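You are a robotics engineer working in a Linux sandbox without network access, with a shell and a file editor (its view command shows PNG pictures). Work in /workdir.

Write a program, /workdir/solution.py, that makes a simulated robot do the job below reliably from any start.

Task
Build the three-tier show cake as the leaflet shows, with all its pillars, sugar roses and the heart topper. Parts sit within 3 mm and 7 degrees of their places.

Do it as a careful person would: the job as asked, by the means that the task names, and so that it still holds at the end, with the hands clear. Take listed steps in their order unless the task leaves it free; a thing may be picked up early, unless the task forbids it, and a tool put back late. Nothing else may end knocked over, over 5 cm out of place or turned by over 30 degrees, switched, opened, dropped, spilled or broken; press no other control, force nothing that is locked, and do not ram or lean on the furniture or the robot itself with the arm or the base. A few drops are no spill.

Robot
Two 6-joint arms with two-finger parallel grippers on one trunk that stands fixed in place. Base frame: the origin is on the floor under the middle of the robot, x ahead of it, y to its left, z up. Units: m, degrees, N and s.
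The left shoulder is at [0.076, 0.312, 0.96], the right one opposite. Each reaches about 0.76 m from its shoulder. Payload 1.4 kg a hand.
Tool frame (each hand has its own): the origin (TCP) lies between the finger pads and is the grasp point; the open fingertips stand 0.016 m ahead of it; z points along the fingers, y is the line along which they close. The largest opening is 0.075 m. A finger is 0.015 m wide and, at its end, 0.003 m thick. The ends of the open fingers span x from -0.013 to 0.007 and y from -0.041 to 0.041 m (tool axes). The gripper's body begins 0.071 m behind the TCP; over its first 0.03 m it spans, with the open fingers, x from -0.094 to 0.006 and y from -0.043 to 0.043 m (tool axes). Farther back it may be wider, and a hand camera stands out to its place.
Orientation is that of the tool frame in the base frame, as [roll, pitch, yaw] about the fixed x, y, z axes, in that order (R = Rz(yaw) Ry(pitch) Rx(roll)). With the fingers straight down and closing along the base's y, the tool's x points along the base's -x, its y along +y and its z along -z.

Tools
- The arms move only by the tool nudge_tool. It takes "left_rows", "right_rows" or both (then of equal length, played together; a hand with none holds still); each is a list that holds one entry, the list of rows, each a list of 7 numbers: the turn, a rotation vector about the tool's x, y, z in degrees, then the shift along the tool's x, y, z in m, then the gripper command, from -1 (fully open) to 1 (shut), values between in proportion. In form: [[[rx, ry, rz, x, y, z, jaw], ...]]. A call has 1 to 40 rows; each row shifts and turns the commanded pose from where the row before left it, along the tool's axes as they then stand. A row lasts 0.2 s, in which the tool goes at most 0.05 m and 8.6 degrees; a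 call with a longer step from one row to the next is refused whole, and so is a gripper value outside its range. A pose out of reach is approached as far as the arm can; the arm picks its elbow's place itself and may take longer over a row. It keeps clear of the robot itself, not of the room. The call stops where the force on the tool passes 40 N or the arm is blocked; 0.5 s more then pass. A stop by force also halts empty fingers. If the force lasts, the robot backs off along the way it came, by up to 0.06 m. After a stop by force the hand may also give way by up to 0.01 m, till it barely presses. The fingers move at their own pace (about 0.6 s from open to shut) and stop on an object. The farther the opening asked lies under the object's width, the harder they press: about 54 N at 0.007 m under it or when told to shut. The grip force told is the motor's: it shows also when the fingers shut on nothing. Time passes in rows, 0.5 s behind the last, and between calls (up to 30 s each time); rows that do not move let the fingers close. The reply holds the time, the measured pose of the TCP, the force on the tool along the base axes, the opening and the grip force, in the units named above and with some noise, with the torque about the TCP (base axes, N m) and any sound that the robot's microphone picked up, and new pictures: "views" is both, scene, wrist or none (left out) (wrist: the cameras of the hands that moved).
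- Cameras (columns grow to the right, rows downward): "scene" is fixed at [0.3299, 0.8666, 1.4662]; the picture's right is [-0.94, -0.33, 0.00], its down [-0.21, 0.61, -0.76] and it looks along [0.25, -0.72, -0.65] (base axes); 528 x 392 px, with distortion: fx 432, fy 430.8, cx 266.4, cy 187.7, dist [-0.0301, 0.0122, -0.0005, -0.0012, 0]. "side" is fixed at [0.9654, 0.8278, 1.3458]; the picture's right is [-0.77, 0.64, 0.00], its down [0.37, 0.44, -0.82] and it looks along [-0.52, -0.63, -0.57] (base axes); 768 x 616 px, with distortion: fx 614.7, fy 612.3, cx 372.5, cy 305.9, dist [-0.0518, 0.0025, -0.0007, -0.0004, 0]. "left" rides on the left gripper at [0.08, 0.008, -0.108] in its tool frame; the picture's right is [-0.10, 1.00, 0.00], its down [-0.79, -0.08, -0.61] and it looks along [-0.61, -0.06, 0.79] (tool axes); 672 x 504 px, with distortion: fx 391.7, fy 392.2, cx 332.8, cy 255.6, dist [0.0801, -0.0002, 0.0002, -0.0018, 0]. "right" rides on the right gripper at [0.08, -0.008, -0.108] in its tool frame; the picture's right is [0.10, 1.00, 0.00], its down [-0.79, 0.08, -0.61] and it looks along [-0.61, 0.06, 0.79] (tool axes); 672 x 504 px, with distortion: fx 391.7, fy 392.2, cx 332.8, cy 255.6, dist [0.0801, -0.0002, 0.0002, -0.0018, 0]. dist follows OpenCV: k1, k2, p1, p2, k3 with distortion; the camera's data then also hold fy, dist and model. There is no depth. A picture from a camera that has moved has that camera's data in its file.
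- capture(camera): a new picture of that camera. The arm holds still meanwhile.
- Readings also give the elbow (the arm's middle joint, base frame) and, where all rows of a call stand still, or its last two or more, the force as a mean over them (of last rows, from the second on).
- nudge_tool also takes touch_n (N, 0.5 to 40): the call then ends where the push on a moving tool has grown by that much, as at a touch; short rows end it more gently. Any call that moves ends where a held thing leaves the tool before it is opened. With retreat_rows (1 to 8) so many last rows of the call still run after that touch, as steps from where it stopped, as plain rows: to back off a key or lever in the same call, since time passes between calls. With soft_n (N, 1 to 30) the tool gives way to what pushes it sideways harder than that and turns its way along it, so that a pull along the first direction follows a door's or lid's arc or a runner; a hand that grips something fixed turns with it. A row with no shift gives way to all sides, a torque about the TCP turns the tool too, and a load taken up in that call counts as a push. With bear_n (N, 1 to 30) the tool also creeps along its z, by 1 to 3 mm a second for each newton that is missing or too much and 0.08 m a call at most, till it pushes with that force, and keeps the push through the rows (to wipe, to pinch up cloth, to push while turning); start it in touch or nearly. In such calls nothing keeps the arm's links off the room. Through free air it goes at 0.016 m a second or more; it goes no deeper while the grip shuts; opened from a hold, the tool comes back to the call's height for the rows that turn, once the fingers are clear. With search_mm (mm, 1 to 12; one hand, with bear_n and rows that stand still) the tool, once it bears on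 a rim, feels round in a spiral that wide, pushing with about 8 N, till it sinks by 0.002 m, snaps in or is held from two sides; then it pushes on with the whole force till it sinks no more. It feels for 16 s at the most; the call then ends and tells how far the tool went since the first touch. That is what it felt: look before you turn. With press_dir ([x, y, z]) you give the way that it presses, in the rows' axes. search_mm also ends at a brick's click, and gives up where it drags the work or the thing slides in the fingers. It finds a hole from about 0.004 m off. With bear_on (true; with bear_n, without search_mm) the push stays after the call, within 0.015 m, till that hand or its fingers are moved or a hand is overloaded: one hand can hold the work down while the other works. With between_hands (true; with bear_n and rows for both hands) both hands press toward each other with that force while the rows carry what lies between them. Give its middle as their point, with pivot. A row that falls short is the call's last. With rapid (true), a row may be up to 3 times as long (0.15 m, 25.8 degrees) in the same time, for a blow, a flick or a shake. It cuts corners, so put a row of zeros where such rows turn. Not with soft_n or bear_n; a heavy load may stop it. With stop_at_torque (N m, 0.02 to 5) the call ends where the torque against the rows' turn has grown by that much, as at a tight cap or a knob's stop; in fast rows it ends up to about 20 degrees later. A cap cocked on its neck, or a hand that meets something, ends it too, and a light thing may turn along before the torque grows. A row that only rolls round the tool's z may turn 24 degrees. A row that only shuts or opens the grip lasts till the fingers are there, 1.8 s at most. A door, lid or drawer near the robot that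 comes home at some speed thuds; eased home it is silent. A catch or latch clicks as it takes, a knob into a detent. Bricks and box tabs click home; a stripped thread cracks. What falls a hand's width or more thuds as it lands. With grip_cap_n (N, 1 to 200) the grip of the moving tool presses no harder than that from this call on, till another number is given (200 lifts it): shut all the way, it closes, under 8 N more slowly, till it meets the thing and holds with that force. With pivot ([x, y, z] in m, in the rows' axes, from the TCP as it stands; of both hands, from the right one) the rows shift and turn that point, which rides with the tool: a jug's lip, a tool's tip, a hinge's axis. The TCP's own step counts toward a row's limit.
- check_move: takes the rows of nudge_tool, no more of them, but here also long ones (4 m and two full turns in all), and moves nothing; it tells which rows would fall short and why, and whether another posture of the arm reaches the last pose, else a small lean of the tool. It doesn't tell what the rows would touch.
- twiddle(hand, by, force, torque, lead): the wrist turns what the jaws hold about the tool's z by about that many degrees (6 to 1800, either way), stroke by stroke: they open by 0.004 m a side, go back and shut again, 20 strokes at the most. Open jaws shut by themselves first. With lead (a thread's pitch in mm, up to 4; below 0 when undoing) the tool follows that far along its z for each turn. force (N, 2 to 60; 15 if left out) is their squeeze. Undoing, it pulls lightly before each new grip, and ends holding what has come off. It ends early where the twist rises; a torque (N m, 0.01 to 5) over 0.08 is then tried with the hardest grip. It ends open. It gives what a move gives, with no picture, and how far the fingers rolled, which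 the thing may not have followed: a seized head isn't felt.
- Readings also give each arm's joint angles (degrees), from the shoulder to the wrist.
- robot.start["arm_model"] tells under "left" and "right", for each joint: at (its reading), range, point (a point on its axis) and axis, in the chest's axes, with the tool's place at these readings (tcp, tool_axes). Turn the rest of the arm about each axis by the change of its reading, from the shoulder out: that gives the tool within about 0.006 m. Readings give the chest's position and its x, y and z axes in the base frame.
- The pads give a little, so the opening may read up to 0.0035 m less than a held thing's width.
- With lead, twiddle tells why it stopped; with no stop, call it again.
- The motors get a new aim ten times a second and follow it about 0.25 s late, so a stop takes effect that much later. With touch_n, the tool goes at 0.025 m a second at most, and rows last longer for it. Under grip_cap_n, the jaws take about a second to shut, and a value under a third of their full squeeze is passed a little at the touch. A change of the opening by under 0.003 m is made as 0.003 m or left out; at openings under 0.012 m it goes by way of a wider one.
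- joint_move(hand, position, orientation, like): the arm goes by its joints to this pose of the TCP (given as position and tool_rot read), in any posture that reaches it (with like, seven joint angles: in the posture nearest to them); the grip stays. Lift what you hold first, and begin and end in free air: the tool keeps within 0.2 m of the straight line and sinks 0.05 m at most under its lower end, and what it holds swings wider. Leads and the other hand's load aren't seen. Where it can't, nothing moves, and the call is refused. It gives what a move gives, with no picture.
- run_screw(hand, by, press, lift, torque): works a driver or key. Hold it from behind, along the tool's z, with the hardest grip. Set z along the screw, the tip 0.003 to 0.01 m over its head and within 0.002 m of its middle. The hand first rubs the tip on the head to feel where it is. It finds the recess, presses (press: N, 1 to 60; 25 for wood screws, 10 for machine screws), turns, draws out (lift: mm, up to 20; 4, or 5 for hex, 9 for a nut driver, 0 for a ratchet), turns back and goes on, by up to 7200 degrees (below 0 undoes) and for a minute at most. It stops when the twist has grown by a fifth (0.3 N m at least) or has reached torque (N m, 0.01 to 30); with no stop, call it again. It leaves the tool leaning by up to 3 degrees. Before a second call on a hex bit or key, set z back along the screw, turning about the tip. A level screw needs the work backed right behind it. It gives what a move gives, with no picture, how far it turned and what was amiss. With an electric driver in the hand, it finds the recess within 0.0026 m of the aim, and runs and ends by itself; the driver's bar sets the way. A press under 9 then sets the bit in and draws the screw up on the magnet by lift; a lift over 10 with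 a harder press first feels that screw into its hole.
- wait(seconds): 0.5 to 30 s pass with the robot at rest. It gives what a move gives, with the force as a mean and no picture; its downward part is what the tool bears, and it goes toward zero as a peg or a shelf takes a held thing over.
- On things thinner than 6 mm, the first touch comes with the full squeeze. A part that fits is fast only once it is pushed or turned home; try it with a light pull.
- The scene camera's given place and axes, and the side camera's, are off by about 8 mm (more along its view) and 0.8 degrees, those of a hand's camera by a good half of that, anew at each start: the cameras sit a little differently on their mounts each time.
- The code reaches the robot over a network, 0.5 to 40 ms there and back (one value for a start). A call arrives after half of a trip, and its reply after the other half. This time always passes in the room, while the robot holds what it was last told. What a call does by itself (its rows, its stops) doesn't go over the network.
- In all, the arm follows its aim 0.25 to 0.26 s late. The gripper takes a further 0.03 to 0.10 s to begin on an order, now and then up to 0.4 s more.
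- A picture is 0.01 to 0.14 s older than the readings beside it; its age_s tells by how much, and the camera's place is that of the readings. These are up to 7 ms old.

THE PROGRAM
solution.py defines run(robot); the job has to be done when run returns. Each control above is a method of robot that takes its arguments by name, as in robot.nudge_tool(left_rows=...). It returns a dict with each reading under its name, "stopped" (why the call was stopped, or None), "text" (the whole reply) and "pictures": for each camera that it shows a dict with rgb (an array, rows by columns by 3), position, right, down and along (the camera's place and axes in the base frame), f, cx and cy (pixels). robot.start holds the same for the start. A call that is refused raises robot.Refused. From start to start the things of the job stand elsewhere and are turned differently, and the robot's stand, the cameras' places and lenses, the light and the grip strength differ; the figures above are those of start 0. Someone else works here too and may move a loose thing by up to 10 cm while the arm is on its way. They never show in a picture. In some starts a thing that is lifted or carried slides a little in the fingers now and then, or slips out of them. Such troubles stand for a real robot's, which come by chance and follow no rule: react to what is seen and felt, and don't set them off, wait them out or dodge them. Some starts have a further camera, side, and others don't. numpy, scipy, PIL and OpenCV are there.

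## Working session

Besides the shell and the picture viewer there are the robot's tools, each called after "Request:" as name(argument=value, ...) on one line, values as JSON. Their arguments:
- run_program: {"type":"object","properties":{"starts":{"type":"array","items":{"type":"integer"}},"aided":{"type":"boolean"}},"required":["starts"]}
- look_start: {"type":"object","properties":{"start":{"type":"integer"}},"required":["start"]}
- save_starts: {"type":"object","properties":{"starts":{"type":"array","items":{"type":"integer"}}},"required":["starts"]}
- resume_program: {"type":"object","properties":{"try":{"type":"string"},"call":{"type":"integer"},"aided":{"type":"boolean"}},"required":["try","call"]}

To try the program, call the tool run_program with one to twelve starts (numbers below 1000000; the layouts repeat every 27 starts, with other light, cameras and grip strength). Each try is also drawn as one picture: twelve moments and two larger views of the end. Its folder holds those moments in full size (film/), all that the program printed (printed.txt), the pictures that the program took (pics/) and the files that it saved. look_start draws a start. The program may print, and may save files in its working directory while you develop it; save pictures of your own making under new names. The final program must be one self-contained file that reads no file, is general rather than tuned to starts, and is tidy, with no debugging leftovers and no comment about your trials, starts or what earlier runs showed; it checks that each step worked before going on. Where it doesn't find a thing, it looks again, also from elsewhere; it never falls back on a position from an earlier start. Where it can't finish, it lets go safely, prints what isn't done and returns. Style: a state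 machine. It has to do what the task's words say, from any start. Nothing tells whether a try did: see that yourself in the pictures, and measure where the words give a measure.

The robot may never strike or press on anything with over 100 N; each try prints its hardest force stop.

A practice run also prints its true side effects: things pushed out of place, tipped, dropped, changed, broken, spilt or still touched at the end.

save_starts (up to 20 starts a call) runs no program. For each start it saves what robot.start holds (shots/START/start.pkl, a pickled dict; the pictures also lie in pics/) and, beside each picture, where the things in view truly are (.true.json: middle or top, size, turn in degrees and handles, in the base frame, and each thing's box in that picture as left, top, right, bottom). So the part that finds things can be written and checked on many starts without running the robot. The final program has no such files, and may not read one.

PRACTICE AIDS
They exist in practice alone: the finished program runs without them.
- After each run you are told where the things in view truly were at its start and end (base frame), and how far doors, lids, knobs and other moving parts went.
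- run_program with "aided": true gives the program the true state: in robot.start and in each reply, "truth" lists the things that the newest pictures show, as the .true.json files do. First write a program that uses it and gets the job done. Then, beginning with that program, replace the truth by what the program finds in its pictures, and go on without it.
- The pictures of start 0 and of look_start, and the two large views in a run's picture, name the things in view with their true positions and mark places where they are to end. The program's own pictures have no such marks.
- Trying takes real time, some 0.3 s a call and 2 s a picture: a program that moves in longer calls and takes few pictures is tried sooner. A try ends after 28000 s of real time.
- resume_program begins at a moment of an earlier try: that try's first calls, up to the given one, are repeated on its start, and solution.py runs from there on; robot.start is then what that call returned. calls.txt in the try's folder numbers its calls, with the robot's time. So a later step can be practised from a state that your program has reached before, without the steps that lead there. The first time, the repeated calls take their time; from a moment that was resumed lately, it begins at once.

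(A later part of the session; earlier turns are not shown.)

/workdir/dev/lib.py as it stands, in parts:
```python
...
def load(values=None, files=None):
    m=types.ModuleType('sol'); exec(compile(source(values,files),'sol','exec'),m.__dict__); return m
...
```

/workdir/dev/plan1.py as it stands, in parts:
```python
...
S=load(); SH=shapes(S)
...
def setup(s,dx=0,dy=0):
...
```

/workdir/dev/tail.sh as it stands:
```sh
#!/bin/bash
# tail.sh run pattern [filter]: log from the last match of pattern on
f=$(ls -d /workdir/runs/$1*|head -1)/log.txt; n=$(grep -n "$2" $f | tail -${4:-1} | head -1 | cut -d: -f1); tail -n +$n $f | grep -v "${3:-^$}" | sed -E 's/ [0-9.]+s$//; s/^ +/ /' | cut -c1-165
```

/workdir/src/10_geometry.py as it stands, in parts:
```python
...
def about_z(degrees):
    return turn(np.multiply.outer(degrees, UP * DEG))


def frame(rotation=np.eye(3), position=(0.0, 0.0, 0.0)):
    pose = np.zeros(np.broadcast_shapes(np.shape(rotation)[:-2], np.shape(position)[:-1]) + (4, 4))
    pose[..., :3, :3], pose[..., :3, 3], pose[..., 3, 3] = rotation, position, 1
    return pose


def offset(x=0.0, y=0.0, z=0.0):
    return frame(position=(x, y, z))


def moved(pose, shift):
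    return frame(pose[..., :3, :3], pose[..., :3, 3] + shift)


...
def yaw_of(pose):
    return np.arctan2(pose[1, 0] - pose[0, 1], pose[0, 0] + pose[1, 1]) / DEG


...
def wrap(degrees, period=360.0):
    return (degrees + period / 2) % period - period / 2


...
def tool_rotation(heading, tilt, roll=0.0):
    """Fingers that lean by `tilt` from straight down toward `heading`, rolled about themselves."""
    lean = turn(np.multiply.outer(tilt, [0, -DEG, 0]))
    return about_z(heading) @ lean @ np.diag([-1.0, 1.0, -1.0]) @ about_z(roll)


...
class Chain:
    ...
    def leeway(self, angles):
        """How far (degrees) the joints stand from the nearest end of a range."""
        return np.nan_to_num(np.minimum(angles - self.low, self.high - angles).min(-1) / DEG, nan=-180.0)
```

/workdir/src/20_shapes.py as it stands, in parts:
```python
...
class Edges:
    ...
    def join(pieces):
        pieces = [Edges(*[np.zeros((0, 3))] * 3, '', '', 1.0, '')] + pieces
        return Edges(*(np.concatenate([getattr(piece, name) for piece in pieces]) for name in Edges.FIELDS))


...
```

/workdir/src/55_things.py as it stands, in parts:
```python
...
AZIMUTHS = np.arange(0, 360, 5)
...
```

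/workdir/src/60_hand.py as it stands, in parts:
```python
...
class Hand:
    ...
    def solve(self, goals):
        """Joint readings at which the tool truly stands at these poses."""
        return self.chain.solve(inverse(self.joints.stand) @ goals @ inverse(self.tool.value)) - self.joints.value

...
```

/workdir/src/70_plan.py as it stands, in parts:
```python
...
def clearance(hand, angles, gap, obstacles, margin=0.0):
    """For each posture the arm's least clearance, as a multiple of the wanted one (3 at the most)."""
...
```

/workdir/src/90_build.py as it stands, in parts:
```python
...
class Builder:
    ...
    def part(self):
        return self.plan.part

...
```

```bash
cd /workdir && dev/tail.sh 012_start20 "== choose" "" 1; ls runs/012_start20/film; cat runs/012_start20/printed.txt | tail; tail -30 runs/012_start20/calls.txt | cut -c1-200
```

```text
== choose [474s c278] 
== post_watcher [475s c278] 
 c279 R rows 5 at [530.3, -83.7, 923.5] lead [2.8, -1.5, -4.2] gap 75.1 sq 0 F [-2.0, -1.0, 0.0]
 pic87 R large tier: ok 0.83 moved 0.9mm 0.1deg at [543.7, 29.9, 740.0] yaw -3.6 
== reach [478s c280] medium tier left tilt 71 cost 0.0 seat medium tier
 c281 L rows 22 at [442.5, 448.1, 825.1] lead [-0.3, -1.4, -3.4] gap 74.5 sq 0 F [-1.0, 0.0, 0.0]
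 pic88 L medium tier: ok 0.90 moved 0.9mm 0.3deg at [545.6, 404.8, 776.0] yaw 6.2 
== grasp [486s c282] 
 c283 L rows 3 at [441.2, 447.8, 821.3] lead [-0.3, -1.7, -3.2] gap 74.5 sq 0 F [2.0, 1.0, -2.0]
 settle 1 calls miss [0.9, -1.6, 0.7] 0.5deg
 c284 L rows 4 at [455.9, 441.4, 818.4] lead [0.5, -0.4, -3.3] gap 74.5 sq 0 F [-0.0, -0.0, 0.0]
 c285 L rows 3 at [455.2, 440.8, 817.6] lead [-0.8, -1.6, -3.9] gap 74.5 sq 0 F [0.0, 0.0, 1.0]
 settle 2 calls miss [-0.4, -0.2, -0.4] 0.2deg
 pic89 L medium tier: ok 0.87 moved 0.5mm 0.0deg at [545.7, 404.7, 776.0] yaw 6.2 
 c287 L rows 5 at [478.5, 431.3, 811.3] lead [0.4, -1.6, -6.5] gap 74.8 sq 0 F [-1.0, 0.0, 0.0]
 c288 L rows 3 at [479.4, 431.3, 811.1] lead [-0.9, -3.0, -9.5] gap 74.8 sq 0 F [-2.0, -1.0, 1.0]
 c289 L rows 3 at [479.5, 430.9, 810.6] lead [-2.1, -3.8, -11.7] gap 74.8 sq 1 F [-1.0, 1.0, 2.0]
 c290 L rows 3 at [479.1, 431.2, 810.7] lead [-2.9, -5.0, -14.0] gap 74.8 sq 1 F [0.0, 1.0, 3.0]
 c291 L rows 3 at [479.2, 431.1, 810.6] lead [-3.8, -6.1, -16.2] gap 74.8 sq 1 F [0.0, 0.0, 3.0]
 c292 L rows 3 at [479.2, 430.8, 810.6] lead [-4.9, -7.4, -17.9] gap 74.8 sq 2 F [-0.0, 2.0, 4.0]
 c293 L rows 3 at [479.1, 430.8, 810.6] lead [-5.3, -7.9, -19.6] gap 75.1 sq 2 F [1.0, 1.0, 4.0]
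 settle 7 calls miss [-0.6, -0.7, -2.3] 0.4deg
 pic90 L medium tier: ok 0.86 moved 4.2mm 0.1deg at [546.6, 404.2, 776.0] yaw 6.1 
 c295 L rows 3 at [481.1, 430.3, 811.3] lead [-1.0, -2.9, -16.3] gap 74.8 sq 1 F [-3.0, 0.0, 3.0]
 c296 L rows 3 at [481.0, 429.9, 811.7] lead [-0.8, -2.5, -10.6] gap 74.8 sq 1 F [-1.0, 2.0, 1.0]
 c297 L rows 3 at [481.0, 429.8, 811.6] lead [-3.1, -3.8, -13.0] gap 74.8 sq 1 F [-1.0, 2.0, 2.0]
 c298 L rows 3 at [480.6, 430.1, 812.1] lead [-5.0, -4.7, -16.1] gap 74.8 sq 2 F [2.0, 2.0, 1.0]
 c299 L rows 3 at [480.2, 429.3, 811.5] lead [-6.0, -5.5, -17.8] gap 74.8 sq 2 F [1.0, 0.0, 3.0]
 c300 L rows 3 at [480.2, 429.4, 811.5] lead [-6.6, -4.9, -19.8] gap 74.8 sq 2 F [0.0, 1.0, 4.0]
 c301 L rows 3 at [481.4, 429.9, 811.4] lead [-7.3, -3.9, -21.4] gap 74.8 sq 2 F [-1.0, 1.0, 5.0]
 settle 7 calls miss [-2.0, -0.4, -3.0] 0.9deg
 c302 L rows 3 at [481.3, 429.8, 811.9] lead [-7.2, -3.8, -21.9] gap 73.4 sq 32 F [-1.0, 1.0, 4.0]
 truth [0.536, 0.403, 0.803] -83.0 tilt 0 [0.765, 0.842]
== lift [517s c302] 
 c303 L rows 5 at [480.9, 429.1, 817.2] lead [-1.9, 0.7, -8.7] gap 72.1 sq 30 F [0.0, 0.0, 0.0]
 c304 L rows 7 at [475.5, 426.1, 829.6] lead [3.6, 1.8, 11.0] gap 69.7 sq 31 F [1.0, -0.0, -4.0]
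 pic91 L medium tier: ok 0.89 moved 8.8mm 7.8deg at [542.1, 400.5, 782.8] yaw 10.0 inhand [-6.0, 19.1, 82.5] lean 9.3 
 truth [0.533, 0.398, 0.809] -82.0 tilt 9 [0.755, 0.863]
== carry [524s c305] 
 c306 L rows 23 at [476.6, 75.6, 937.3] lead [4.4, -4.4, 15.4] gap 69.0 sq 32 F [-1.0, 0.0, -1.0]
== align [536s c306] 
 pic92 R large tier: ok 0.25 0.82 moved 31.6mm 0.3deg at [549.3, -1.0, 740.0] yaw -3.9 [('long pillar', 0.36)]
 pic92 R medium tier: ok 0.94 moved 2.9mm 2.1deg at [538.2, 36.6, 896.0] yaw -4.5 inhand [-6.1, 20.5, 82.0] lean 4.7 
 pic93 L large tier: ok 0.93 moved 1.0mm 0.6deg at [549.4, -1.0, 740.0] yaw -4.3 
 pic93 L medium tier: ok 0.91 moved 0.8mm 0.4deg at [538.6, 35.3, 896.2] yaw -4.9 inhand [-5.5, 20.8, 82.5] lean 5.0 
 c309 L rows 5 at [481.6, 46.9, 930.3] lead [6.6, -8.4, 19.9] gap 69.0 sq 33 F [-2.0, 3.0, -0.0]
 c310 L rows 3 at [483.1, 45.0, 931.3] lead [6.1, -12.3, 29.0] gap 69.0 sq 33 F [-5.0, 5.0, -5.0]
 c311 L rows 3 at [483.9, 43.8, 931.5] lead [4.5, -14.7, 33.5] gap 69.0 sq 33 F [-3.0, 4.0, -2.0]
 c312 L rows 3 at [484.1, 43.0, 931.7] lead [2.3, -16.1, 34.7] gap 69.0 sq 33 F [-2.0, 4.0, -3.0]
 c313 L rows 3 at [483.6, 42.6, 931.8] lead [-1.6, -16.1, 31.7] gap 69.0 sq 33 F [0.0, 3.0, -4.0]
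 c314 L rows 3 at [482.2, 42.7, 931.4] lead [-2.1, -15.4, 29.9] gap 69.0 sq 33 F [1.0, 3.0, -3.0]
 c315 L rows 3 at [482.4, 42.8, 931.5] lead [-0.1, -14.0, 29.1] gap 69.0 sq 32 F [-1.0, 3.0, -2.0]
 settle 7 calls miss [1.3, -2.2, 10.4] 2.7deg
 pic94 R large tier: ok 0.85 moved 2.9mm 0.1deg at [551.6, -2.4, 740.0] yaw -4.4 
 pic94 R medium tier: ok 0.93 moved 4.2mm 1.5deg at [548.2, 5.6, 892.3] yaw -2.7 inhand [-7.4, 21.2, 82.1] lean 2.8 
 pic95 L large tier: ok 0.83 moved 2.8mm 0.2deg at [551.6, -3.5, 740.0] yaw -4.3 
 pic95 L medium tier: ok 0.91 moved 0.4mm 0.3deg at [548.8, 5.2, 891.6] yaw -3.5 inhand [-6.2, 20.9, 82.5] lean 2.8 
 c318 L rows 3 at [484.7, 43.7, 930.2] lead [-1.1, -17.5, 24.1] gap 69.0 sq 32 F [-2.0, 5.0, 0.0]
 c319 L rows 3 at [483.0, 37.3, 931.7] lead [-0.4, -16.2, 25.3] gap 68.3 sq 33 F [-2.0, 4.0, -0.0]
 c320 L rows 4 at [484.8, 38.8, 932.9] lead [5.4, -7.2, 30.5] gap 68.0 sq 31 F [-3.0, 2.0, -3.0]
 c321 L rows 3 at [483.1, 40.5, 932.4] lead [4.0, -3.5, 21.4] gap 68.0 sq 32 F [1.0, -0.0, -3.0]
 c322 L rows 3 at [483.5, 40.0, 932.9] lead [5.1, -5.1, 25.7] gap 68.0 sq 31 F [-1.0, 1.0, -3.0]
 c323 L rows 3 at [484.3, 39.4, 933.1] lead [5.2, -5.9, 25.4] gap 68.0 sq 31 F [-0.0, 1.0, -2.0]
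 c324 L rows 3 at [484.3, 39.4, 933.0] lead [5.1, -6.6, 25.5] gap 68.0 sq 31 F [-0.0, 2.0, -2.0]
 settle 7 calls miss [1.4, -1.5, 8.8] 2.3deg
 pic96 R large tier: ok 0.80 moved 2.3mm 0.3deg at [552.6, -5.4, 740.0] yaw -4.0 [('long pillar', 0.0)]
 pic96 R medium tier: ok 0.95 moved 6.5mm 3.3deg at [551.3, 3.5, 892.8] yaw -1.8 inhand [-10.0, 23.4, 81.5] lean 4.2 
 pic97 L large tier: ok 0.89 moved 1.7mm 0.7deg at [552.7, -6.1, 740.0] yaw -3.6 
 pic97 L medium tier: ok 0.90 moved 3.1mm 1.9deg at [553.4, 4.8, 892.4] yaw -0.2 inhand [-12.9, 23.3, 82.1] lean 4.5 
 c327 L rows 3 at [486.6, 41.6, 928.8] lead [1.1, -10.5, 24.0] gap 68.0 sq 32 F [-3.0, 3.0, 2.0]
 c328 L rows 3 at [486.1, 41.2, 929.7] lead [-1.1, -16.0, 32.4] gap 68.0 sq 31 F [-1.0, 3.0, -2.0]
 c329 L rows 3 at [486.7, 39.1, 930.5] lead [-2.4, -18.2, 36.0] gap 67.7 sq 31 F [-1.0, 5.0, -4.0]
 c330 L rows 3 at [486.9, 38.5, 931.5] lead [-3.2, -19.3, 37.1] gap 67.7 sq 29 F [-2.0, 4.0, -3.0]
 c331 L rows 3 at [486.7, 38.4, 931.5] lead [-5.2, -19.8, 35.1] gap 67.7 sq 30 F [-1.0, 5.0, -3.0]
 c332 L rows 3 at [486.6, 38.2, 931.6] lead [-5.8, -20.5, 35.0] gap 67.7 sq 30 F [-1.0, 4.0, -2.0]
 c333 L rows 3 at [486.8, 37.8, 931.6] lead [-6.2, -20.6, 35.0] gap 67.7 sq 29 F [-0.0, 5.0, -2.0]
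 settle 7 calls miss [-1.9, -3.1, 10.1] 3.0deg
 pic98 R large tier: ok 0.83 moved 1.7mm 0.2deg at [552.7, -7.6, 740.0] yaw -3.7 [('long pillar', 0.46)]
 pic98 R medium tier: ok 0.96 moved 2.6mm 1.5deg at [554.4, 1.1, 892.6] yaw -1.2 inhand [-14.4, 24.7, 81.4] lean 3.6 
 pic99 L large tier: ok 0.74 moved 2.1mm 0.2deg at [552.7, -8.3, 740.0] yaw -3.8 [('long pillar', 0.45), ('long pillar', 0.25)]
 pic99 L medium tier: ok 0.92 moved 1.3mm 0.7deg at [555.6, 0.8, 892.8] yaw -1.1 inhand [-14.7, 24.4, 82.1] lean 3.7 
 c336 L rows 4 at [487.6, 40.9, 930.2] lead [-0.9, -12.8, 25.0] gap 67.3 sq 33 F [-2.0, 3.0, -1.0]
 c337 L rows 3 at [487.2, 40.1, 930.4] lead [-3.6, -18.2, 31.6] gap 67.3 sq 33 F [-1.0, 5.0, -3.0]
 c338 L rows 3 at [487.6, 38.2, 930.7] lead [-6.6, -21.6, 33.7] gap 67.3 sq 33 F [-2.0, 4.0, -2.0]
 c339 L rows 3 at [487.6, 37.6, 931.0] lead [-7.5, -22.5, 32.3] gap 67.3 sq 33 F [-2.0, 5.0, -2.0]
 c340 L rows 3 at [488.0, 37.4, 930.9] lead [-7.7, -22.7, 30.1] gap 67.3 sq 32 F [-2.0, 6.0, -0.0]
 c341 L rows 3 at [488.0, 37.2, 931.0] lead [-8.1, -22.6, 29.6] gap 67.3 sq 33 F [-2.0, 6.0, -1.0]
 c342 L rows 3 at [487.9, 37.1, 931.1] lead [-9.2, -22.0, 27.6] gap 67.3 sq 33 F [-2.0, 5.0, -0.0]
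 settle 7 calls miss [-3.5, -4.0, 10.4] 3.4deg
 pic100 R large tier: ok 0.87 moved 0.7mm 0.4deg at [552.1, -8.7, 740.0] yaw -4.1 
 pic100 R medium tier: ok 0.91 moved 2.2mm 1.1deg at [556.2, 0.5, 892.2] yaw -1.0 inhand [-16.0, 25.3, 81.6] lean 3.4 
 pic101 L large tier: ok 0.79 moved 0.5mm 0.2deg at [552.1, -9.1, 740.0] yaw -4.0 [('long pillar', 0.47), ('long pillar', 0.54)]
 pic101 L medium tier: ok 0.91 moved 0.6mm 0.3deg at [557.1, 0.0, 892.0] yaw -1.0 inhand [-16.2, 25.2, 82.0] lean 3.4 
 c345 L rows 4 at [488.5, 40.6, 929.9] lead [-3.0, -12.5, 24.7] gap 67.3 sq 33 F [-2.0, 3.0, -1.0]
 c346 L rows 3 at [485.1, 40.6, 929.6] lead [-9.0, -17.0, 23.4] gap 67.3 sq 33 F [2.0, 3.0, -4.0]
 c347 L rows 3 at [485.3, 39.1, 930.1] lead [-9.1, -20.9, 28.1] gap 67.3 sq 32 F [0.0, 5.0, -3.0]
 c348 L rows 3 at [486.6, 37.9, 930.0] lead [-9.7, -23.2, 33.0] gap 67.3 sq 33 F [-0.0, 6.0, -2.0]
 c349 L rows 3 at [487.1, 37.6, 930.3] lead [-9.9, -24.5, 36.2] gap 67.3 sq 32 F [-2.0, 6.0, -2.0]
 c350 L rows 3 at [487.5, 37.0, 930.8] lead [0.0, 0.0, 0.0] gap 67.3 sq 32 F [-1.0, 6.0, -4.0]
END 7
00_0s.png
01_35s.png
02_53s.png
03_80s.png
04_103s.png
05_125s.png
06_161s.png
07_191s.png
08_239s.png
09_302s.png
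10_357s.png
11_431s.png
the left arm stopped: it lags behind
placed 7/14, 350 calls, 101 pictures, 679 s
321 402.8 s nudge_tool
322 403.9 s nudge_tool
323 405.0 s nudge_tool
324 406.1 s nudge_tool
325 406.1 s capture
326 406.5 s capture
327 408.0 s nudge_tool
328 409.1 s nudge_tool
329 410.2 s nudge_tool
330 411.4 s nudge_tool
331 412.5 s nudge_tool
332 413.6 s nudge_tool
333 414.7 s nudge_tool
334 414.7 s capture
335 415.1 s capture
336 416.9 s nudge_tool
337 418.0 s nudge_tool
338 419.1 s nudge_tool
339 420.2 s nudge_tool
340 421.3 s nudge_tool
341 422.4 s nudge_tool
342 423.5 s nudge_tool
343 423.6 s capture
344 424.0 s capture
345 425.7 s nudge_tool
346 426.8 s nudge_tool
347 427.9 s nudge_tool
348 429.0 s nudge_tool
349 430.2 s nudge_tool
350 431.3 s nudge_tool
```

View /workdir/runs/012_start20/film.png

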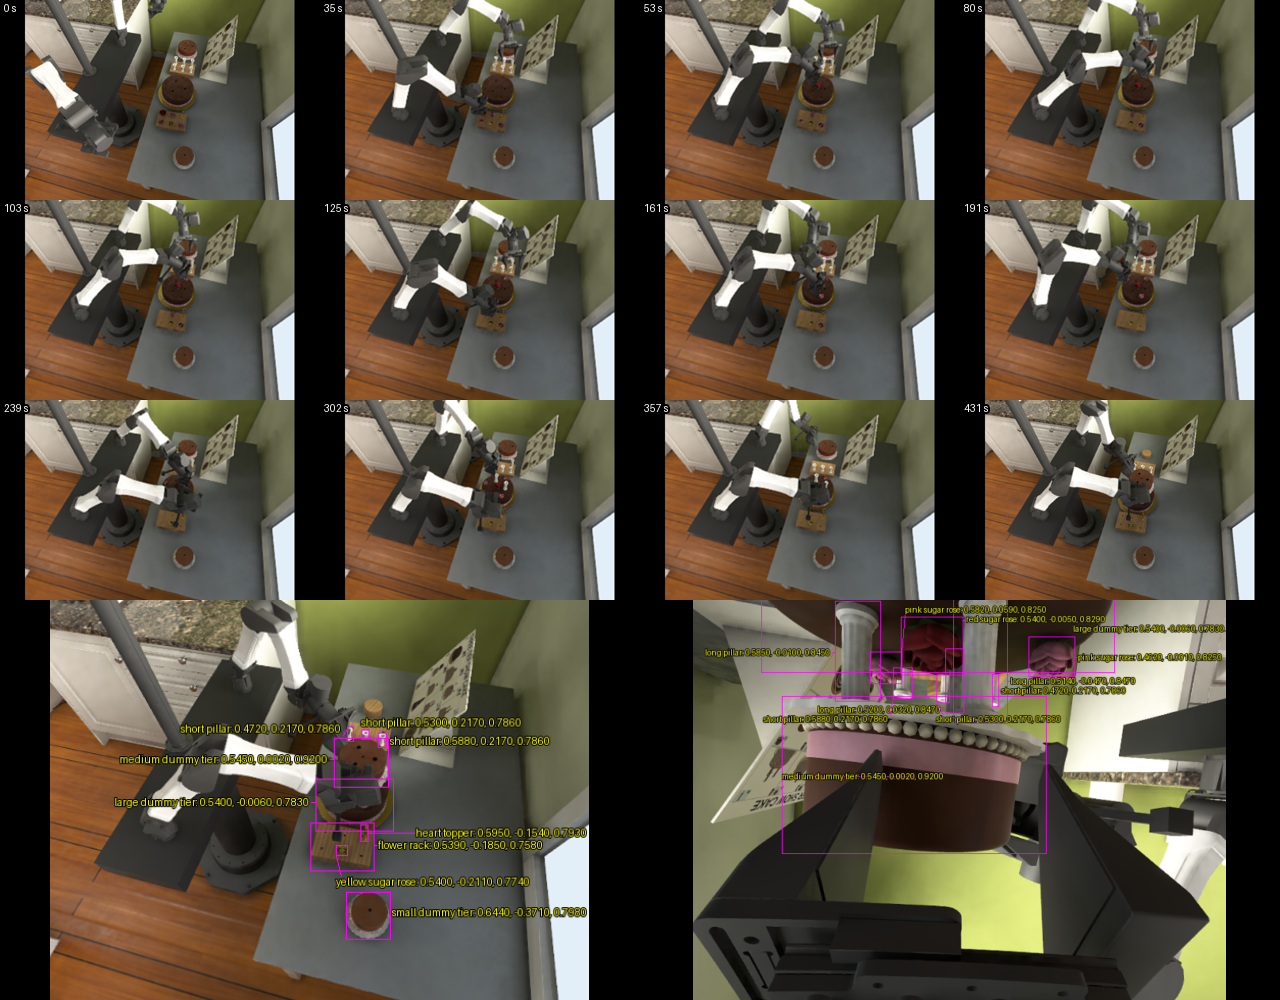

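```bash
cd /workdir && cat dev/ov.py && python3 dev/ov.py 012_start20 2 1.0 89 90 91 92
```

```text
import sys,cv2,numpy as np
# ov.py run cols scale n n n ...
run,cols,scale=sys.argv[1],int(sys.argv[2]),float(sys.argv[3]); import glob
d=glob.glob(f'/workdir/runs/{run}*')[0] if not run.startswith('tmp') else '/workdir/'+run
ims=[]
for n in sys.argv[4:]:
    n,_,box=n.partition(':'); im=cv2.imread(f'{d}/ov/{int(n):03d}.jpg')
    if box: x0,y0,x1,y1=map(int,box.split(',')); im=im[y0:y1,x0:x1]
    im=cv2.resize(im,None,fx=scale,fy=scale,interpolation=cv2.INTER_AREA if scale<1 else cv2.INTER_CUBIC); cv2.putText(im,n,(4,16),0,.55,(0,255,255),2); ims.append(im)
w=max(i.shape[1] for i in ims);h=max(i.shape[0] for i in ims); cols=min(cols,len(ims))
W=np.zeros((h*((len(ims)+cols-1)//cols),w*cols,3),np.uint8)
for k,i in enumerate(ims): W[(k//cols)*h:(k//cols)*h+i.shape[0],(k%cols)*w:(k%cols)*w+i.shape[1]]=i
cv2.imwrite('/workdir/tmp/o.png',W)
```

View /workdir/tmp/o.png

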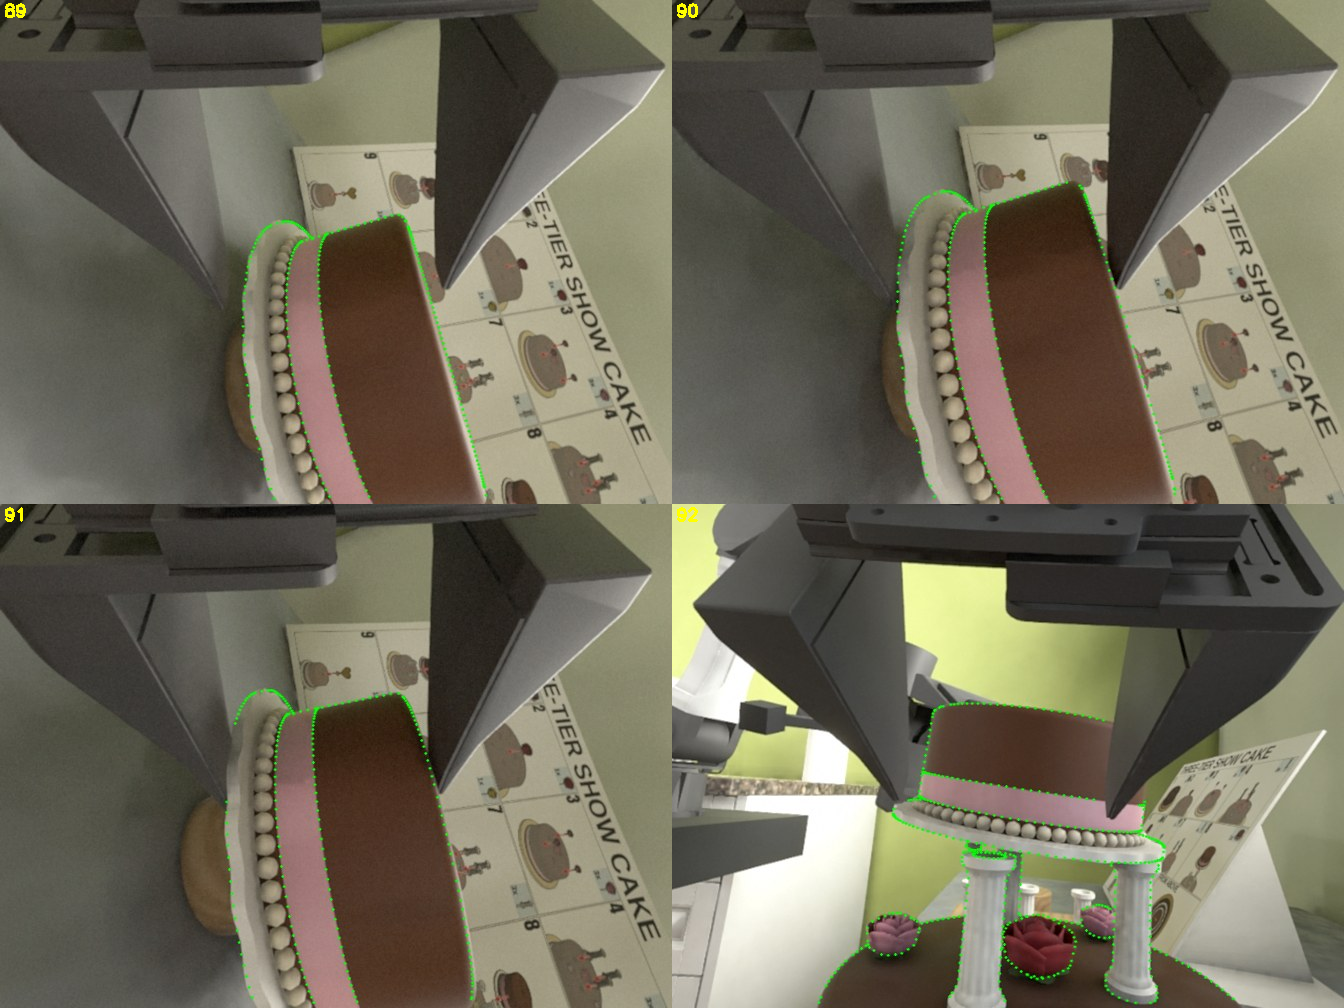

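```bash
cd /workdir && cat dev/lib.py dev/scene.py dev/plan1.py; python3 - <<'E'
import pickle,numpy as np
s=pickle.load(open('shots/0/start.pkl','rb'))
m=s['arm_model']['left']
for k in m: print(k,np.round(m[k],3).tolist())
E
```

```text
import sys,re,glob,types,json,pickle,os
sys.path.insert(0,'/workdir/dev')
import numpy as np, cv2
from PIL import Image
from util import loadpic, grid, truth
TAG=re.compile(r'~(-?\d+\.\d+)')
def source(values=None, files=None):
    text=''.join(open(f).read() for f in files or sorted(glob.glob('/workdir/src/*.py')))
    it=iter(values) if values is not None else None
    return TAG.sub(lambda m: '(%r)'%float(next(it)) if it else m.group(1), text)
def load(values=None, files=None):
    m=types.ModuleType('sol'); exec(compile(source(values,files),'sol','exec'),m.__dict__); return m
def overlay(S,sight,bodies,zoom=1,box=None,flip=True,gamma=.7,spacing=5.0):
    im=(255*(sight.picture.rgb/255.)**gamma).astype(np.uint8)
    im=cv2.resize(im,None,fx=zoom,fy=zoom,interpolation=cv2.INTER_CUBIC)
    for b in bodies:
        e=sight.edges(b,spacing)
        for p in sight.pixels(e.points):
            q=(p+.5)*zoom-.5; cv2.circle(im,(int(round(q[0]*4)),int(round(q[1]*4))),3,(0,255,0),-1,cv2.LINE_AA,2)
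    if flip and im.shape[1]==int(672*zoom): im=im[::-1,::-1]
    if box: im=im[int(box[1]*zoom):int(box[3]*zoom),int(box[0]*zoom):int(box[2]*zoom)]
    return im
from lib import *
def shapes(S):
    return dict(large=S.large_shape(),
      medium=S.tier_shape(*S.MEDIUM_SIZE,S.LONG_PILLAR_SPOTS,S.SHORT_PILLAR_SPOTS),
      small=S.tier_shape(*S.SMALL_SIZE,S.SHORT_PILLAR_SPOTS,[]),
      long=S.pillar_shape(S.LONG_PILLAR,False),short=S.pillar_shape(S.SHORT_PILLAR,False),
      pink=S.rose_shape('pink',26,False),yellow=S.rose_shape('yellow',26,False),red=S.rose_shape('red',36,False),
      heart=S.heart_shape(False),prack=S.rack_shape(S.BIG_HOLE,[]),frack=S.rack_shape(S.SMALL_HOLE,[]),riser=S.riser_shape(),
      long_=S.pillar_shape(S.LONG_PILLAR,True),short_=S.pillar_shape(S.SHORT_PILLAR,True),
      pink_=S.rose_shape('pink',26,True),yellow_=S.rose_shape('yellow',26,True),red_=S.rose_shape('red',36,True),heart_=S.heart_shape(True),
      fAl=S.finger_shape(-1,False),fBl=S.finger_shape(1,True),fAr=S.finger_shape(1,False),fBr=S.finger_shape(-1,True))
def rigid2(A,B):
    a,b=A-A.mean(0),B-B.mean(0); th=np.arctan2((a[:,0]*b[:,1]-a[:,1]*b[:,0]).sum(),(a*b).sum())
    R=np.array([[np.cos(th),-np.sin(th)],[np.sin(th),np.cos(th)]]); return B.mean(0)-R@A.mean(0),np.degrees(th)
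def poses(S,T):
    """kind -> pose of each thing on the table at the start"""
    out=[]; P=lambda c,z,yaw:S.frame(S.about_z(yaw),(c[0],c[1],z))
    for t in T:
        k=t['name'].split()[0]
        if k=='large': out.append((k,P(t['centre'],.74,t['yaw']+90)))
        if k in('medium','small'): out+= [(k,P(t['centre'],.776,t['yaw']+90)),('riser',P(t['centre'],.74,0))]
    for rack,kinds in (('prack',['long','short']*3),('frack',['red','pink','pink','yellow','heart','pink'])):
        it=[t for t in T if t['name'].split()[0] in kinds]
        if len(it)<6: continue
        C=np.array([t['centre'][:2] for t in it]); C0=C-C.mean(0)
        idx=[np.argmin(np.linalg.norm(C0-s,axis=1)) for s in S.RACK_SPOTS]
        c,yaw=rigid2(np.array(S.RACK_SPOTS),C[idx]); R=P(c,.74,yaw); out.append((rack,R))
        for s,i in zip(S.RACK_SPOTS,idx): out.append((it[i]['name'].split()[0],R@S.offset(*s,.036)))
    return out
def build(S,SH,PS,cam,dev=(8,3),sig=.3):
    B=S.Belief(); camera=S.Body(B,'cam',None,cam,S.spread(*dev)); bodies=[]
    for k,p in PS:
        free=k in('large','medium','small','prack','frack')
        bodies.append(S.Body(B,k,None,p,S.spread((sig,sig,0),(0,0,.3)) if free else S.spread((sig,sig,0),0),SH[k]))
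    return B,camera,bodies
def fingers(S,SH,B,camera,hand,gap):
    MOUNT={'left':S.frame(S.turn(np.radians([-28.45,-31.35,91.75])),[.08,.008,-.108]),'right':S.frame(S.turn(np.radians([-30.6,-27.72,81.1])),[.08,-.008,-.108])}
    s=1 if hand=='left' else -1
    tool=S.Body(B,'tool',camera,S.inverse(MOUNT[hand]),S.spread(0,0),S.PALM); 
    f=[S.Body(B,'fA'+hand[0],tool,S.offset(0,-s*gap/2,0),S.spread(),SH['fA'+hand[0]]),S.Body(B,'fB'+hand[0],tool,S.offset(0,s*gap/2,0),S.spread(),SH['fB'+hand[0]])]
    for b in [tool]+f: b.halo=.005
    return [tool]+f
def coarse(S,sight,camera,bodies,blockers):
    score=sight.colour_score(bodies,blockers); rng=np.random.default_rng(0); best=np.zeros(3); c=camera.pose[:3,3]
    mk=lambda v:S.offset(*c)@S.frame(S.turn(v))@S.offset(*-c)
    for sg,n in((3,500),(1,150),(.4,80)):
        V=best+np.radians(sg)*rng.normal(size=(n,3)); V[0]=best
        sc=score(np.array([mk(v) for v in V])); best=V[np.argmax(sc)]
    camera.value=S.inverse(mk(best))@camera.value
    return sc.max()
import os; os.environ['OMP_NUM_THREADS']='1'; os.environ['OPENBLAS_NUM_THREADS']='1'
from scene import *
import time
S=load(); SH=shapes(S)
class Fake: pass
def setup(s,dx=0,dy=0):
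    r=Fake(); r.start=pickle.load(open(f'shots/{s}/start.pkl','rb')); B=S.Belief(); H={h:S.Hand(r,B,h) for h in('left','right')}
    T=truth(s); fixed=[]; parts=[]
    if not any(t['name'].startswith('medium') for t in T) or not any(t['name'].startswith('small d') for t in T): return None
    for k,p in poses(S,T):
        a=()
        if k=='large': p=S.moved(p,(dx,dy,0))
        if k in('large','prack','frack','riser'): fixed.append(S.Body(B,k,None,p,S.ON_TABLE,SH[k]))
        elif k in('pink','red','yellow'): parts.append(S.Rose(B,k,*a))
        elif k in('long','short'): parts.append(S.Pillar(B,k+' pillar',62 if k=='long' else 46,*a))
        elif k=='heart': parts.append(S.Heart(B,k,*a))
        elif k=='medium': parts.append(S.Tier(B,k,S.MEDIUM_SIZE,S.LONG_PILLAR_SPOTS,S.SHORT_PILLAR_SPOTS,*a))
        else: parts.append(S.Tier(B,k,S.SMALL_SIZE,S.SHORT_PILLAR_SPOTS,[],*a))
        if k not in('large','prack','frack','riser'): parts[-1].value=p
    return (H,fixed,parts) if len(parts)==14 else None
if __name__=='__main__':
  for s in range(int(sys.argv[1]),int(sys.argv[2])):
    x=setup(s) or (s+27<40 and setup(s+27))
    if not x: continue
    H,fixed,parts=x; L=[b for b in fixed if b.name=='large'][0]; F=[b for b in fixed if b.name=='frack'][0]; line=f'{s:2d} {L.pose[0,3]:.2f} {S.yaw_of(L.pose):3.0f}|'; t0=time.time()
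    steps=[('red',(0,0),87)]+[('pink',p,87) for p in S.ROSE_SPOTS]+[('long',p,87) for p in S.LONG_PILLAR_SPOTS]+[('medium',(0,0),149),('yellow',(0,0),215)]+[('short',p,215) for p in S.SHORT_PILLAR_SPOTS]+[('small',(0,0),261),('heart',(0,0),317)]
    only=sys.argv[3].split(',') if len(sys.argv)>3 else None
    for k,spot,z in steps:
        seat=S.Seat(k,L,spot,z); C=[p for p in parts if p.name.startswith(k) and not p.seat]; p=C[0]
        for leg in range(2*(not only or k in only)):
            spare=[S.Seat('spare',F,q,36) for q in S.RACK_SPOTS] if k=='heart' else []
            t=min([S.plan_transfer(H.values(),p,seat,spare,S.ROOM+fixed+[o for o in parts if o is not p]) for p in C],key=lambda t:t.cost); p=t.part
            tilt=np.degrees(np.arccos(-t.grip[2,2])); line+=f' {k[0]}{t.hand.side[0].upper()}{tilt:.0f}:{t.cost:.0f}'
            if t.seat is seat: break
            p.value=t.rest(); line+=f'>{spare.index(t.seat)}/{t.yaw}'
        p.value=seat.pose; p.seat=seat
    print(line,f'{time.time()-t0:.0f}s',flush=True)
at [-36.26, 4.64, 0.0, 97.64, 76.93, 90.54, -36.11]
range [[-148.0, 173.0], [-88.0, 118.0], [0.0, 0.0], [2.0, 175.0], [-88.0, 88.0], [2.0, 178.0], [-118.0, 118.0]]
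point [[0.06, 0.3, -0.041], [0.076, 0.312, 0.0], [0.076, 0.312, 0.0], [0.093, 0.324, 0.263], [0.297, 0.474, 0.27], [0.329, 0.498, 0.196], [0.298, 0.475, 0.16]]
axis [[0.0, 0.0, -1.0], [-0.592, 0.806, 0.0], [0.0, 0.0, 0.0], [-0.592, 0.806, 0.0], [-0.592, 0.806, 0.0], [0.806, 0.592, 0.014], [-0.006, -0.016, 1.0]]Traceback (most recent call last):
  File "<stdin>", line 4, in <module>
    return _wrapfunc(a, 'round', decimals=decimals, out=out)
    return _wrapit(obj, method, *args, **kwds)
    result = getattr(arr, method)(*args, **kwds)
numpy._core._exceptions._UFuncOutputCastingError: Cannot cast ufunc 'multiply' output from dtype('float64') to dtype('bool') with casting rule 'same_kind'
```

```bash
cd /workdir && cat > dev/reach1.py <<'E'
from plan1 import *
MM=S.MM
def grips(part,tilt,roll,depth=52):
    plate,radius,height=part.size
    R=S.tool_rotation(0.0,tilt,roll); tip=np.array([-(radius-16),0,height])*MM
    up=R[:,1]*np.sign(R[2,1]); pos=tip-R[:,2]*15.5*MM-up*height/2*MM
    return S.frame(S.about_z(S.AZIMUTHS))@S.frame(R,pos)
for s in range(27):
    x=setup(s) or (s+27<40 and setup(s+27))
    if not x: continue
    H,fixed,parts=x; L=[b for b in fixed if b.name=='large'][0]; line=f'{s:2d} L {L.pose[0,3]:.2f}'
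    for k,z in (('medium',149),('small',261)):
        p=[q for q in parts if q.name==k][0]; line+=f' | {k[0]} {p.pose[0,3]:.2f},{p.pose[1,3]:.2f}'
        hand=H['left' if k=='medium' else 'right']
        for pose,obs in ((p.pose,S.ROOM+fixed+[o for o in parts if o is not p]),(L.pose@S.offset(z=z*MM),S.ROOM+fixed)):
            best=0,0,0
            for tilt in range(60,100,2):
                for roll in (-90,90):
                    g=pose@grips(p,tilt,roll); ok=np.ones(len(g),bool)
                    for gg in (g,S.moved(g,-.035*g[:,:3,2]),S.moved(g,.03*S.UP)):
                        a=hand.solve(gg); w=hand.chain.leeway(a)>3; ok&=w
                        if ok.any(): ok[ok]=S.clearance(hand,a[ok],.075,obs)>.7
                    if ok.any(): az=S.wrap(S.AZIMUTHS[ok]+S.yaw_of(pose)); best=tilt,az.min(),az.max()
            line+=' %d[%d,%d]'%best
    print(line,flush=True)
E
python3 -u dev/reach1.py
```

```text
 0 L 0.61 | m 0.57,0.42 90[-36,-36] 98[16,21] | s 0.48,-0.34 86[42,42] 98[-24,81]
 1 L 0.60 | m 0.54,0.45 88[-27,-27] 98[16,16] | s 0.69,-0.34 88[14,49] 98[-24,81]
 2 L 0.57 | m 0.49,0.44 86[-27,-22] 94[6,21] | s 0.60,-0.32 88[34,54] 98[-19,81]
 3 L 0.61 | m 0.52,0.41 88[-33,-33] 98[12,17] | s 0.55,-0.38 88[34,44] 98[-23,82]
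 4 L 0.60 | m 0.51,0.45 88[-29,-29] 98[14,19] | s 0.64,-0.35 88[24,54] 98[-26,79]
 5 L 0.58 | m 0.61,0.46 90[-24,-19] 96[12,17] | s 0.47,-0.34 86[42,42] 98[-18,82]
 6 L 0.60 | m 0.61,0.41 90[-43,-28] 96[6,21] | s 0.55,-0.37 88[37,42] 98[-24,81]
 7 L 0.60 | m 0.57,0.45 90[-31,-31] 96[5,20] | s 0.52,-0.36 88[40,45] 98[-20,80]
 8 L 0.61 | m 0.63,0.40 90[-48,-43] 98[13,18] | s 0.53,-0.32 88[46,51] 98[-22,78]
 9 L 0.59 | m 0.45,0.43 86[-26,-26] 96[13,23] | s 0.68,-0.36 88[14,54] 98[-22,83]
10 L 0.54 | m 0.64,0.41 90[-46,-41] 92[3,23] | s 0.52,-0.34 88[41,46] 98[-12,83]
11 L 0.60 | m 0.64,0.46 90[-26,-16] 96[6,21] | s 0.49,-0.35 86[36,41] 98[-24,81]
12 L 0.56 | m 0.53,0.44 88[-30,-25] 94[12,22] | s 0.45,-0.30 84[43,58] 98[-18,82]
13 L 0.56 | m 0.45,0.44 86[-24,-24] 94[5,20] | s 0.67,-0.33 88[19,54] 98[-15,80]
14 L 0.63 | m 0.47,0.42 86[-30,-25] 98[4,19] | s 0.47,-0.36 86[36,41] 98[-26,79]
15 L 0.59 | m 0.46,0.42 86[-27,-27] 96[9,19] | s 0.45,-0.34 84[38,53] 98[-21,79]
16 L 0.62 | m 0.61,0.46 90[-26,-21] 98[12,22] | s 0.64,-0.35 88[25,50] 98[-28,82]
17 L 0.58 | m 0.56,0.43 90[-37,-37] 96[8,18] | s 0.49,-0.36 88[42,42] 98[-22,78]
18 L 0.61 | m 0.54,0.45 88[-30,-25] 98[19,19] | s 0.52,-0.34 88[40,45] 98[-26,79]
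19 L 0.59 | m 0.51,0.45 88[-31,-26] 96[12,22] | s 0.55,-0.36 88[35,45] 98[-23,82]
20 L 0.53 | m 0.53,0.41 88[-34,-34] 92[6,21] | s 0.64,-0.37 88[21,51] 98[-9,81]
21 L 0.58 | m 0.64,0.43 90[-41,-41] 96[10,20] | s 0.64,-0.35 88[26,51] 98[-20,80]
22 L 0.54 | m 0.53,0.43 88[-31,-31] 94[10,15] | s 0.60,-0.34 88[33,53] 98[-10,80]
23 L 0.56 | m 0.63,0.41 90[-42,-42] 94[9,19] | s 0.55,-0.36 88[37,47] 98[-16,79]
24 L 0.61 | m 0.66,0.41 90[-44,-39] 98[14,19] | s 0.48,-0.32 86[41,46] 98[-26,79]
25 L 0.55 | m 0.55,0.42 90[-35,-35] 92[3,28] | s 0.49,-0.34 86[41,46] 98[-12,83]
26 L 0.61 | m 0.48,0.45 88[-28,-28] 96[5,25] | s 0.63,-0.37 88[22,52] 98[-25,80]
```

```bash
cd /workdir && cat > dev/reach2.py <<'E'
from plan1 import *
MM=S.MM
def grips(part,tilt,roll):
    plate,radius,height=part.size
    R=S.tool_rotation(0.0,tilt,roll); tip=np.array([-(radius-16),0,height])*MM
    up=R[:,1]*np.sign(R[2,1]); pos=tip-R[:,2]*15.5*MM-up*height/2*MM
    return S.frame(S.about_z(S.AZIMUTHS))@S.frame(R,pos)
def feas(hand,p,pose,tilt,roll,obs):
    g=pose@grips(p,tilt,roll); ok=np.ones(len(g),bool)
    for gg in (g,S.moved(g,-.035*g[:,:3,2]),S.moved(g,.03*S.UP)):
        a=hand.solve(gg); w=hand.chain.leeway(a)>3; ok&=w
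        if ok.any(): ok[ok]=S.clearance(hand,a[ok],.075,obs)>.7
    return ok
def runs(ok,yaw):
    az=np.sort(S.wrap(S.AZIMUTHS[ok]+yaw)); 
    if not len(az): return '-'
    parts=np.split(az,np.nonzero(np.diff(az)>6)[0]+1); return ','.join('%d..%d'%(q[0],q[-1]) for q in parts)
for s in range(27):
    x=setup(s) or (s+27<40 and setup(s+27))
    if not x: continue
    H,fixed,parts=x; L=[b for b in fixed if b.name=='large'][0]; line=f'{s:2d} L {L.pose[0,3]:.2f}'
    for k,z in (('medium',149),('small',261)):
        p=[q for q in parts if q.name==k][0]; line+=f' | {k[0]} dyaw {S.wrap(S.yaw_of(p.pose)-S.yaw_of(L.pose),120):3.0f}'
        hand=H['left' if k=='medium' else 'right']; best=0
        for roll in (-90,90):
            pl=feas(hand,p,L.pose@S.offset(z=z*MM),90,roll,S.ROOM+fixed); pl3=pl|np.roll(pl,24)|np.roll(pl,48)
            for tilt in range(60,92,2):
                pk=feas(hand,p,p.pose,tilt,roll,S.ROOM+fixed+[o for o in parts if o is not p])
                if (pk&pl3).any() and tilt>best: best=tilt; txt=f' {tilt} r{roll} pick {runs(pk&pl3,S.yaw_of(p.pose))} place {runs(pl,S.yaw_of(L.pose))}'
        line+=txt if best else ' none'
    print(line,flush=True)
E
python3 -u dev/reach2.py
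```

```text
 0 L 0.61 | m dyaw  33 90 r-90 pick -36..-36 place -84..-29,-4..31 | s dyaw  51 86 r90 pick 42..42 place -29..86
 1 L 0.60 | m dyaw  42 88 r-90 pick -27..-27 place -84..-29,-4..31 | s dyaw  48 88 r-90 pick 29..59 place -24..91
 2 L 0.57 | m dyaw  12 84 r-90 pick -32..-32 place -84..-44,6..26 | s dyaw  18 88 r-90 pick 49..54 place -24..91
 3 L 0.61 | m dyaw  10 88 r-90 pick -33..-33 place -83..-28,-3..32 | s dyaw  27 88 r90 pick 34..44 place -28..87
 4 L 0.60 | m dyaw -13 84 r-90 pick -19..-19 place -86..-31,-6..29 | s dyaw  35 88 r-90 pick 39..54 place -26..89
 5 L 0.58 | m dyaw   9 76 r90 pick -4..-4,21..21 place -83..-58,-13..27 | s dyaw  55 86 r90 pick 42..42 place -28..92
 6 L 0.60 | m dyaw -14 86 r90 pick -33..-33 place -84..-54,-19..31 | s dyaw  31 88 r90 pick 37..42 place -29..86
 7 L 0.60 | m dyaw   4 90 r-90 pick -31..-31 place -85..-35,0..30 | s dyaw -60 88 r90 pick 40..45 place -30..90
 8 L 0.61 | m dyaw  -6 90 r-90 pick -43..-33 place -82..-27,-7..28 | s dyaw  -7 88 r90 pick 46..51 place -32..88
 9 L 0.59 | m dyaw  11 86 r-90 pick -26..-26 place -82..-37,8..28 | s dyaw  -4 88 r-90 pick 34..54 place -22..93
10 L 0.54 | m dyaw   1 76 r90 pick -6..-1 place -82..-72,-7..23 | s dyaw  23 88 r90 pick 41..46 place -22..93
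11 L 0.60 | m dyaw  13 90 r-90 pick -26..-21 place -84..-34,1..31 | s dyaw -10 86 r90 pick 36..41 place -29..86
12 L 0.56 | m dyaw -12 78 r90 pick -20..-20 place -83..-68,-8..27 | s dyaw   1 84 r-90 pick -47..-42 place -23..92
13 L 0.56 | m dyaw  16 84 r-90 pick -29..-29 place -85..-45,5..25 | s dyaw   4 88 r-90 pick 39..59 place -25..90
14 L 0.63 | m dyaw  -4 86 r-90 pick -30..-25 place -86..29 | s dyaw  32 86 r90 pick 36..41 place -31..79
15 L 0.59 | m dyaw   4 80 r90 pick 48..48 place -81..-56,-16..29 | s dyaw  44 84 r-90 pick -47..-47 place -26..94
16 L 0.62 | m dyaw  -8 88 r-90 pick -16..-16 place -83..-23,-8..32 | s dyaw  -2 88 r-90 pick 40..55 place -23..92
17 L 0.58 | m dyaw -10 82 r90 pick -27..-27 place -82..-57,-17..28 | s dyaw   4 88 r90 pick 42..42 place -27..88
18 L 0.61 | m dyaw  51 88 r-90 pick -30..-25 place -81..-31,-1..34 | s dyaw  31 88 r90 pick 40..45 place -31..84
19 L 0.59 | m dyaw  47 88 r-90 pick -31..-26 place -83..-38,2..32 | s dyaw  23 88 r90 pick 35..45 place -28..87
20 L 0.53 | m dyaw  10 74 r90 pick 31..31 place -84..-74,-4..21 | s dyaw -60 88 r-90 pick 36..51 place -24..91
21 L 0.58 | m dyaw  -6 84 r90 pick -21..-21 place -85..-60,-15..25 | s dyaw  21 88 r-90 pick 41..51 place -25..90
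22 L 0.54 | m dyaw  49 88 r-90 pick -31..-31 place -85..-55,10..25 | s dyaw  38 88 r-90 pick 48..53 place -25..90
23 L 0.56 | m dyaw  14 90 r-90 pick -37..-37 place -81..-51,9..24 | s dyaw -57 88 r90 pick 37..47 place -26..89
24 L 0.61 | m dyaw  -8 90 r-90 pick -39..-34 place -81..-26,-6..29 | s dyaw   2 86 r90 pick 41..46 place -31..84
25 L 0.55 | m dyaw  -8 72 r-90 pick 5..5 place -82..-52,13..28 | s dyaw  13 86 r90 pick 41..46 place -22..93
26 L 0.61 | m dyaw -53 88 r-90 pick -28..-28 place -80..-30,0..30 | s dyaw -58 88 r-90 pick 42..52 place -20..90
```

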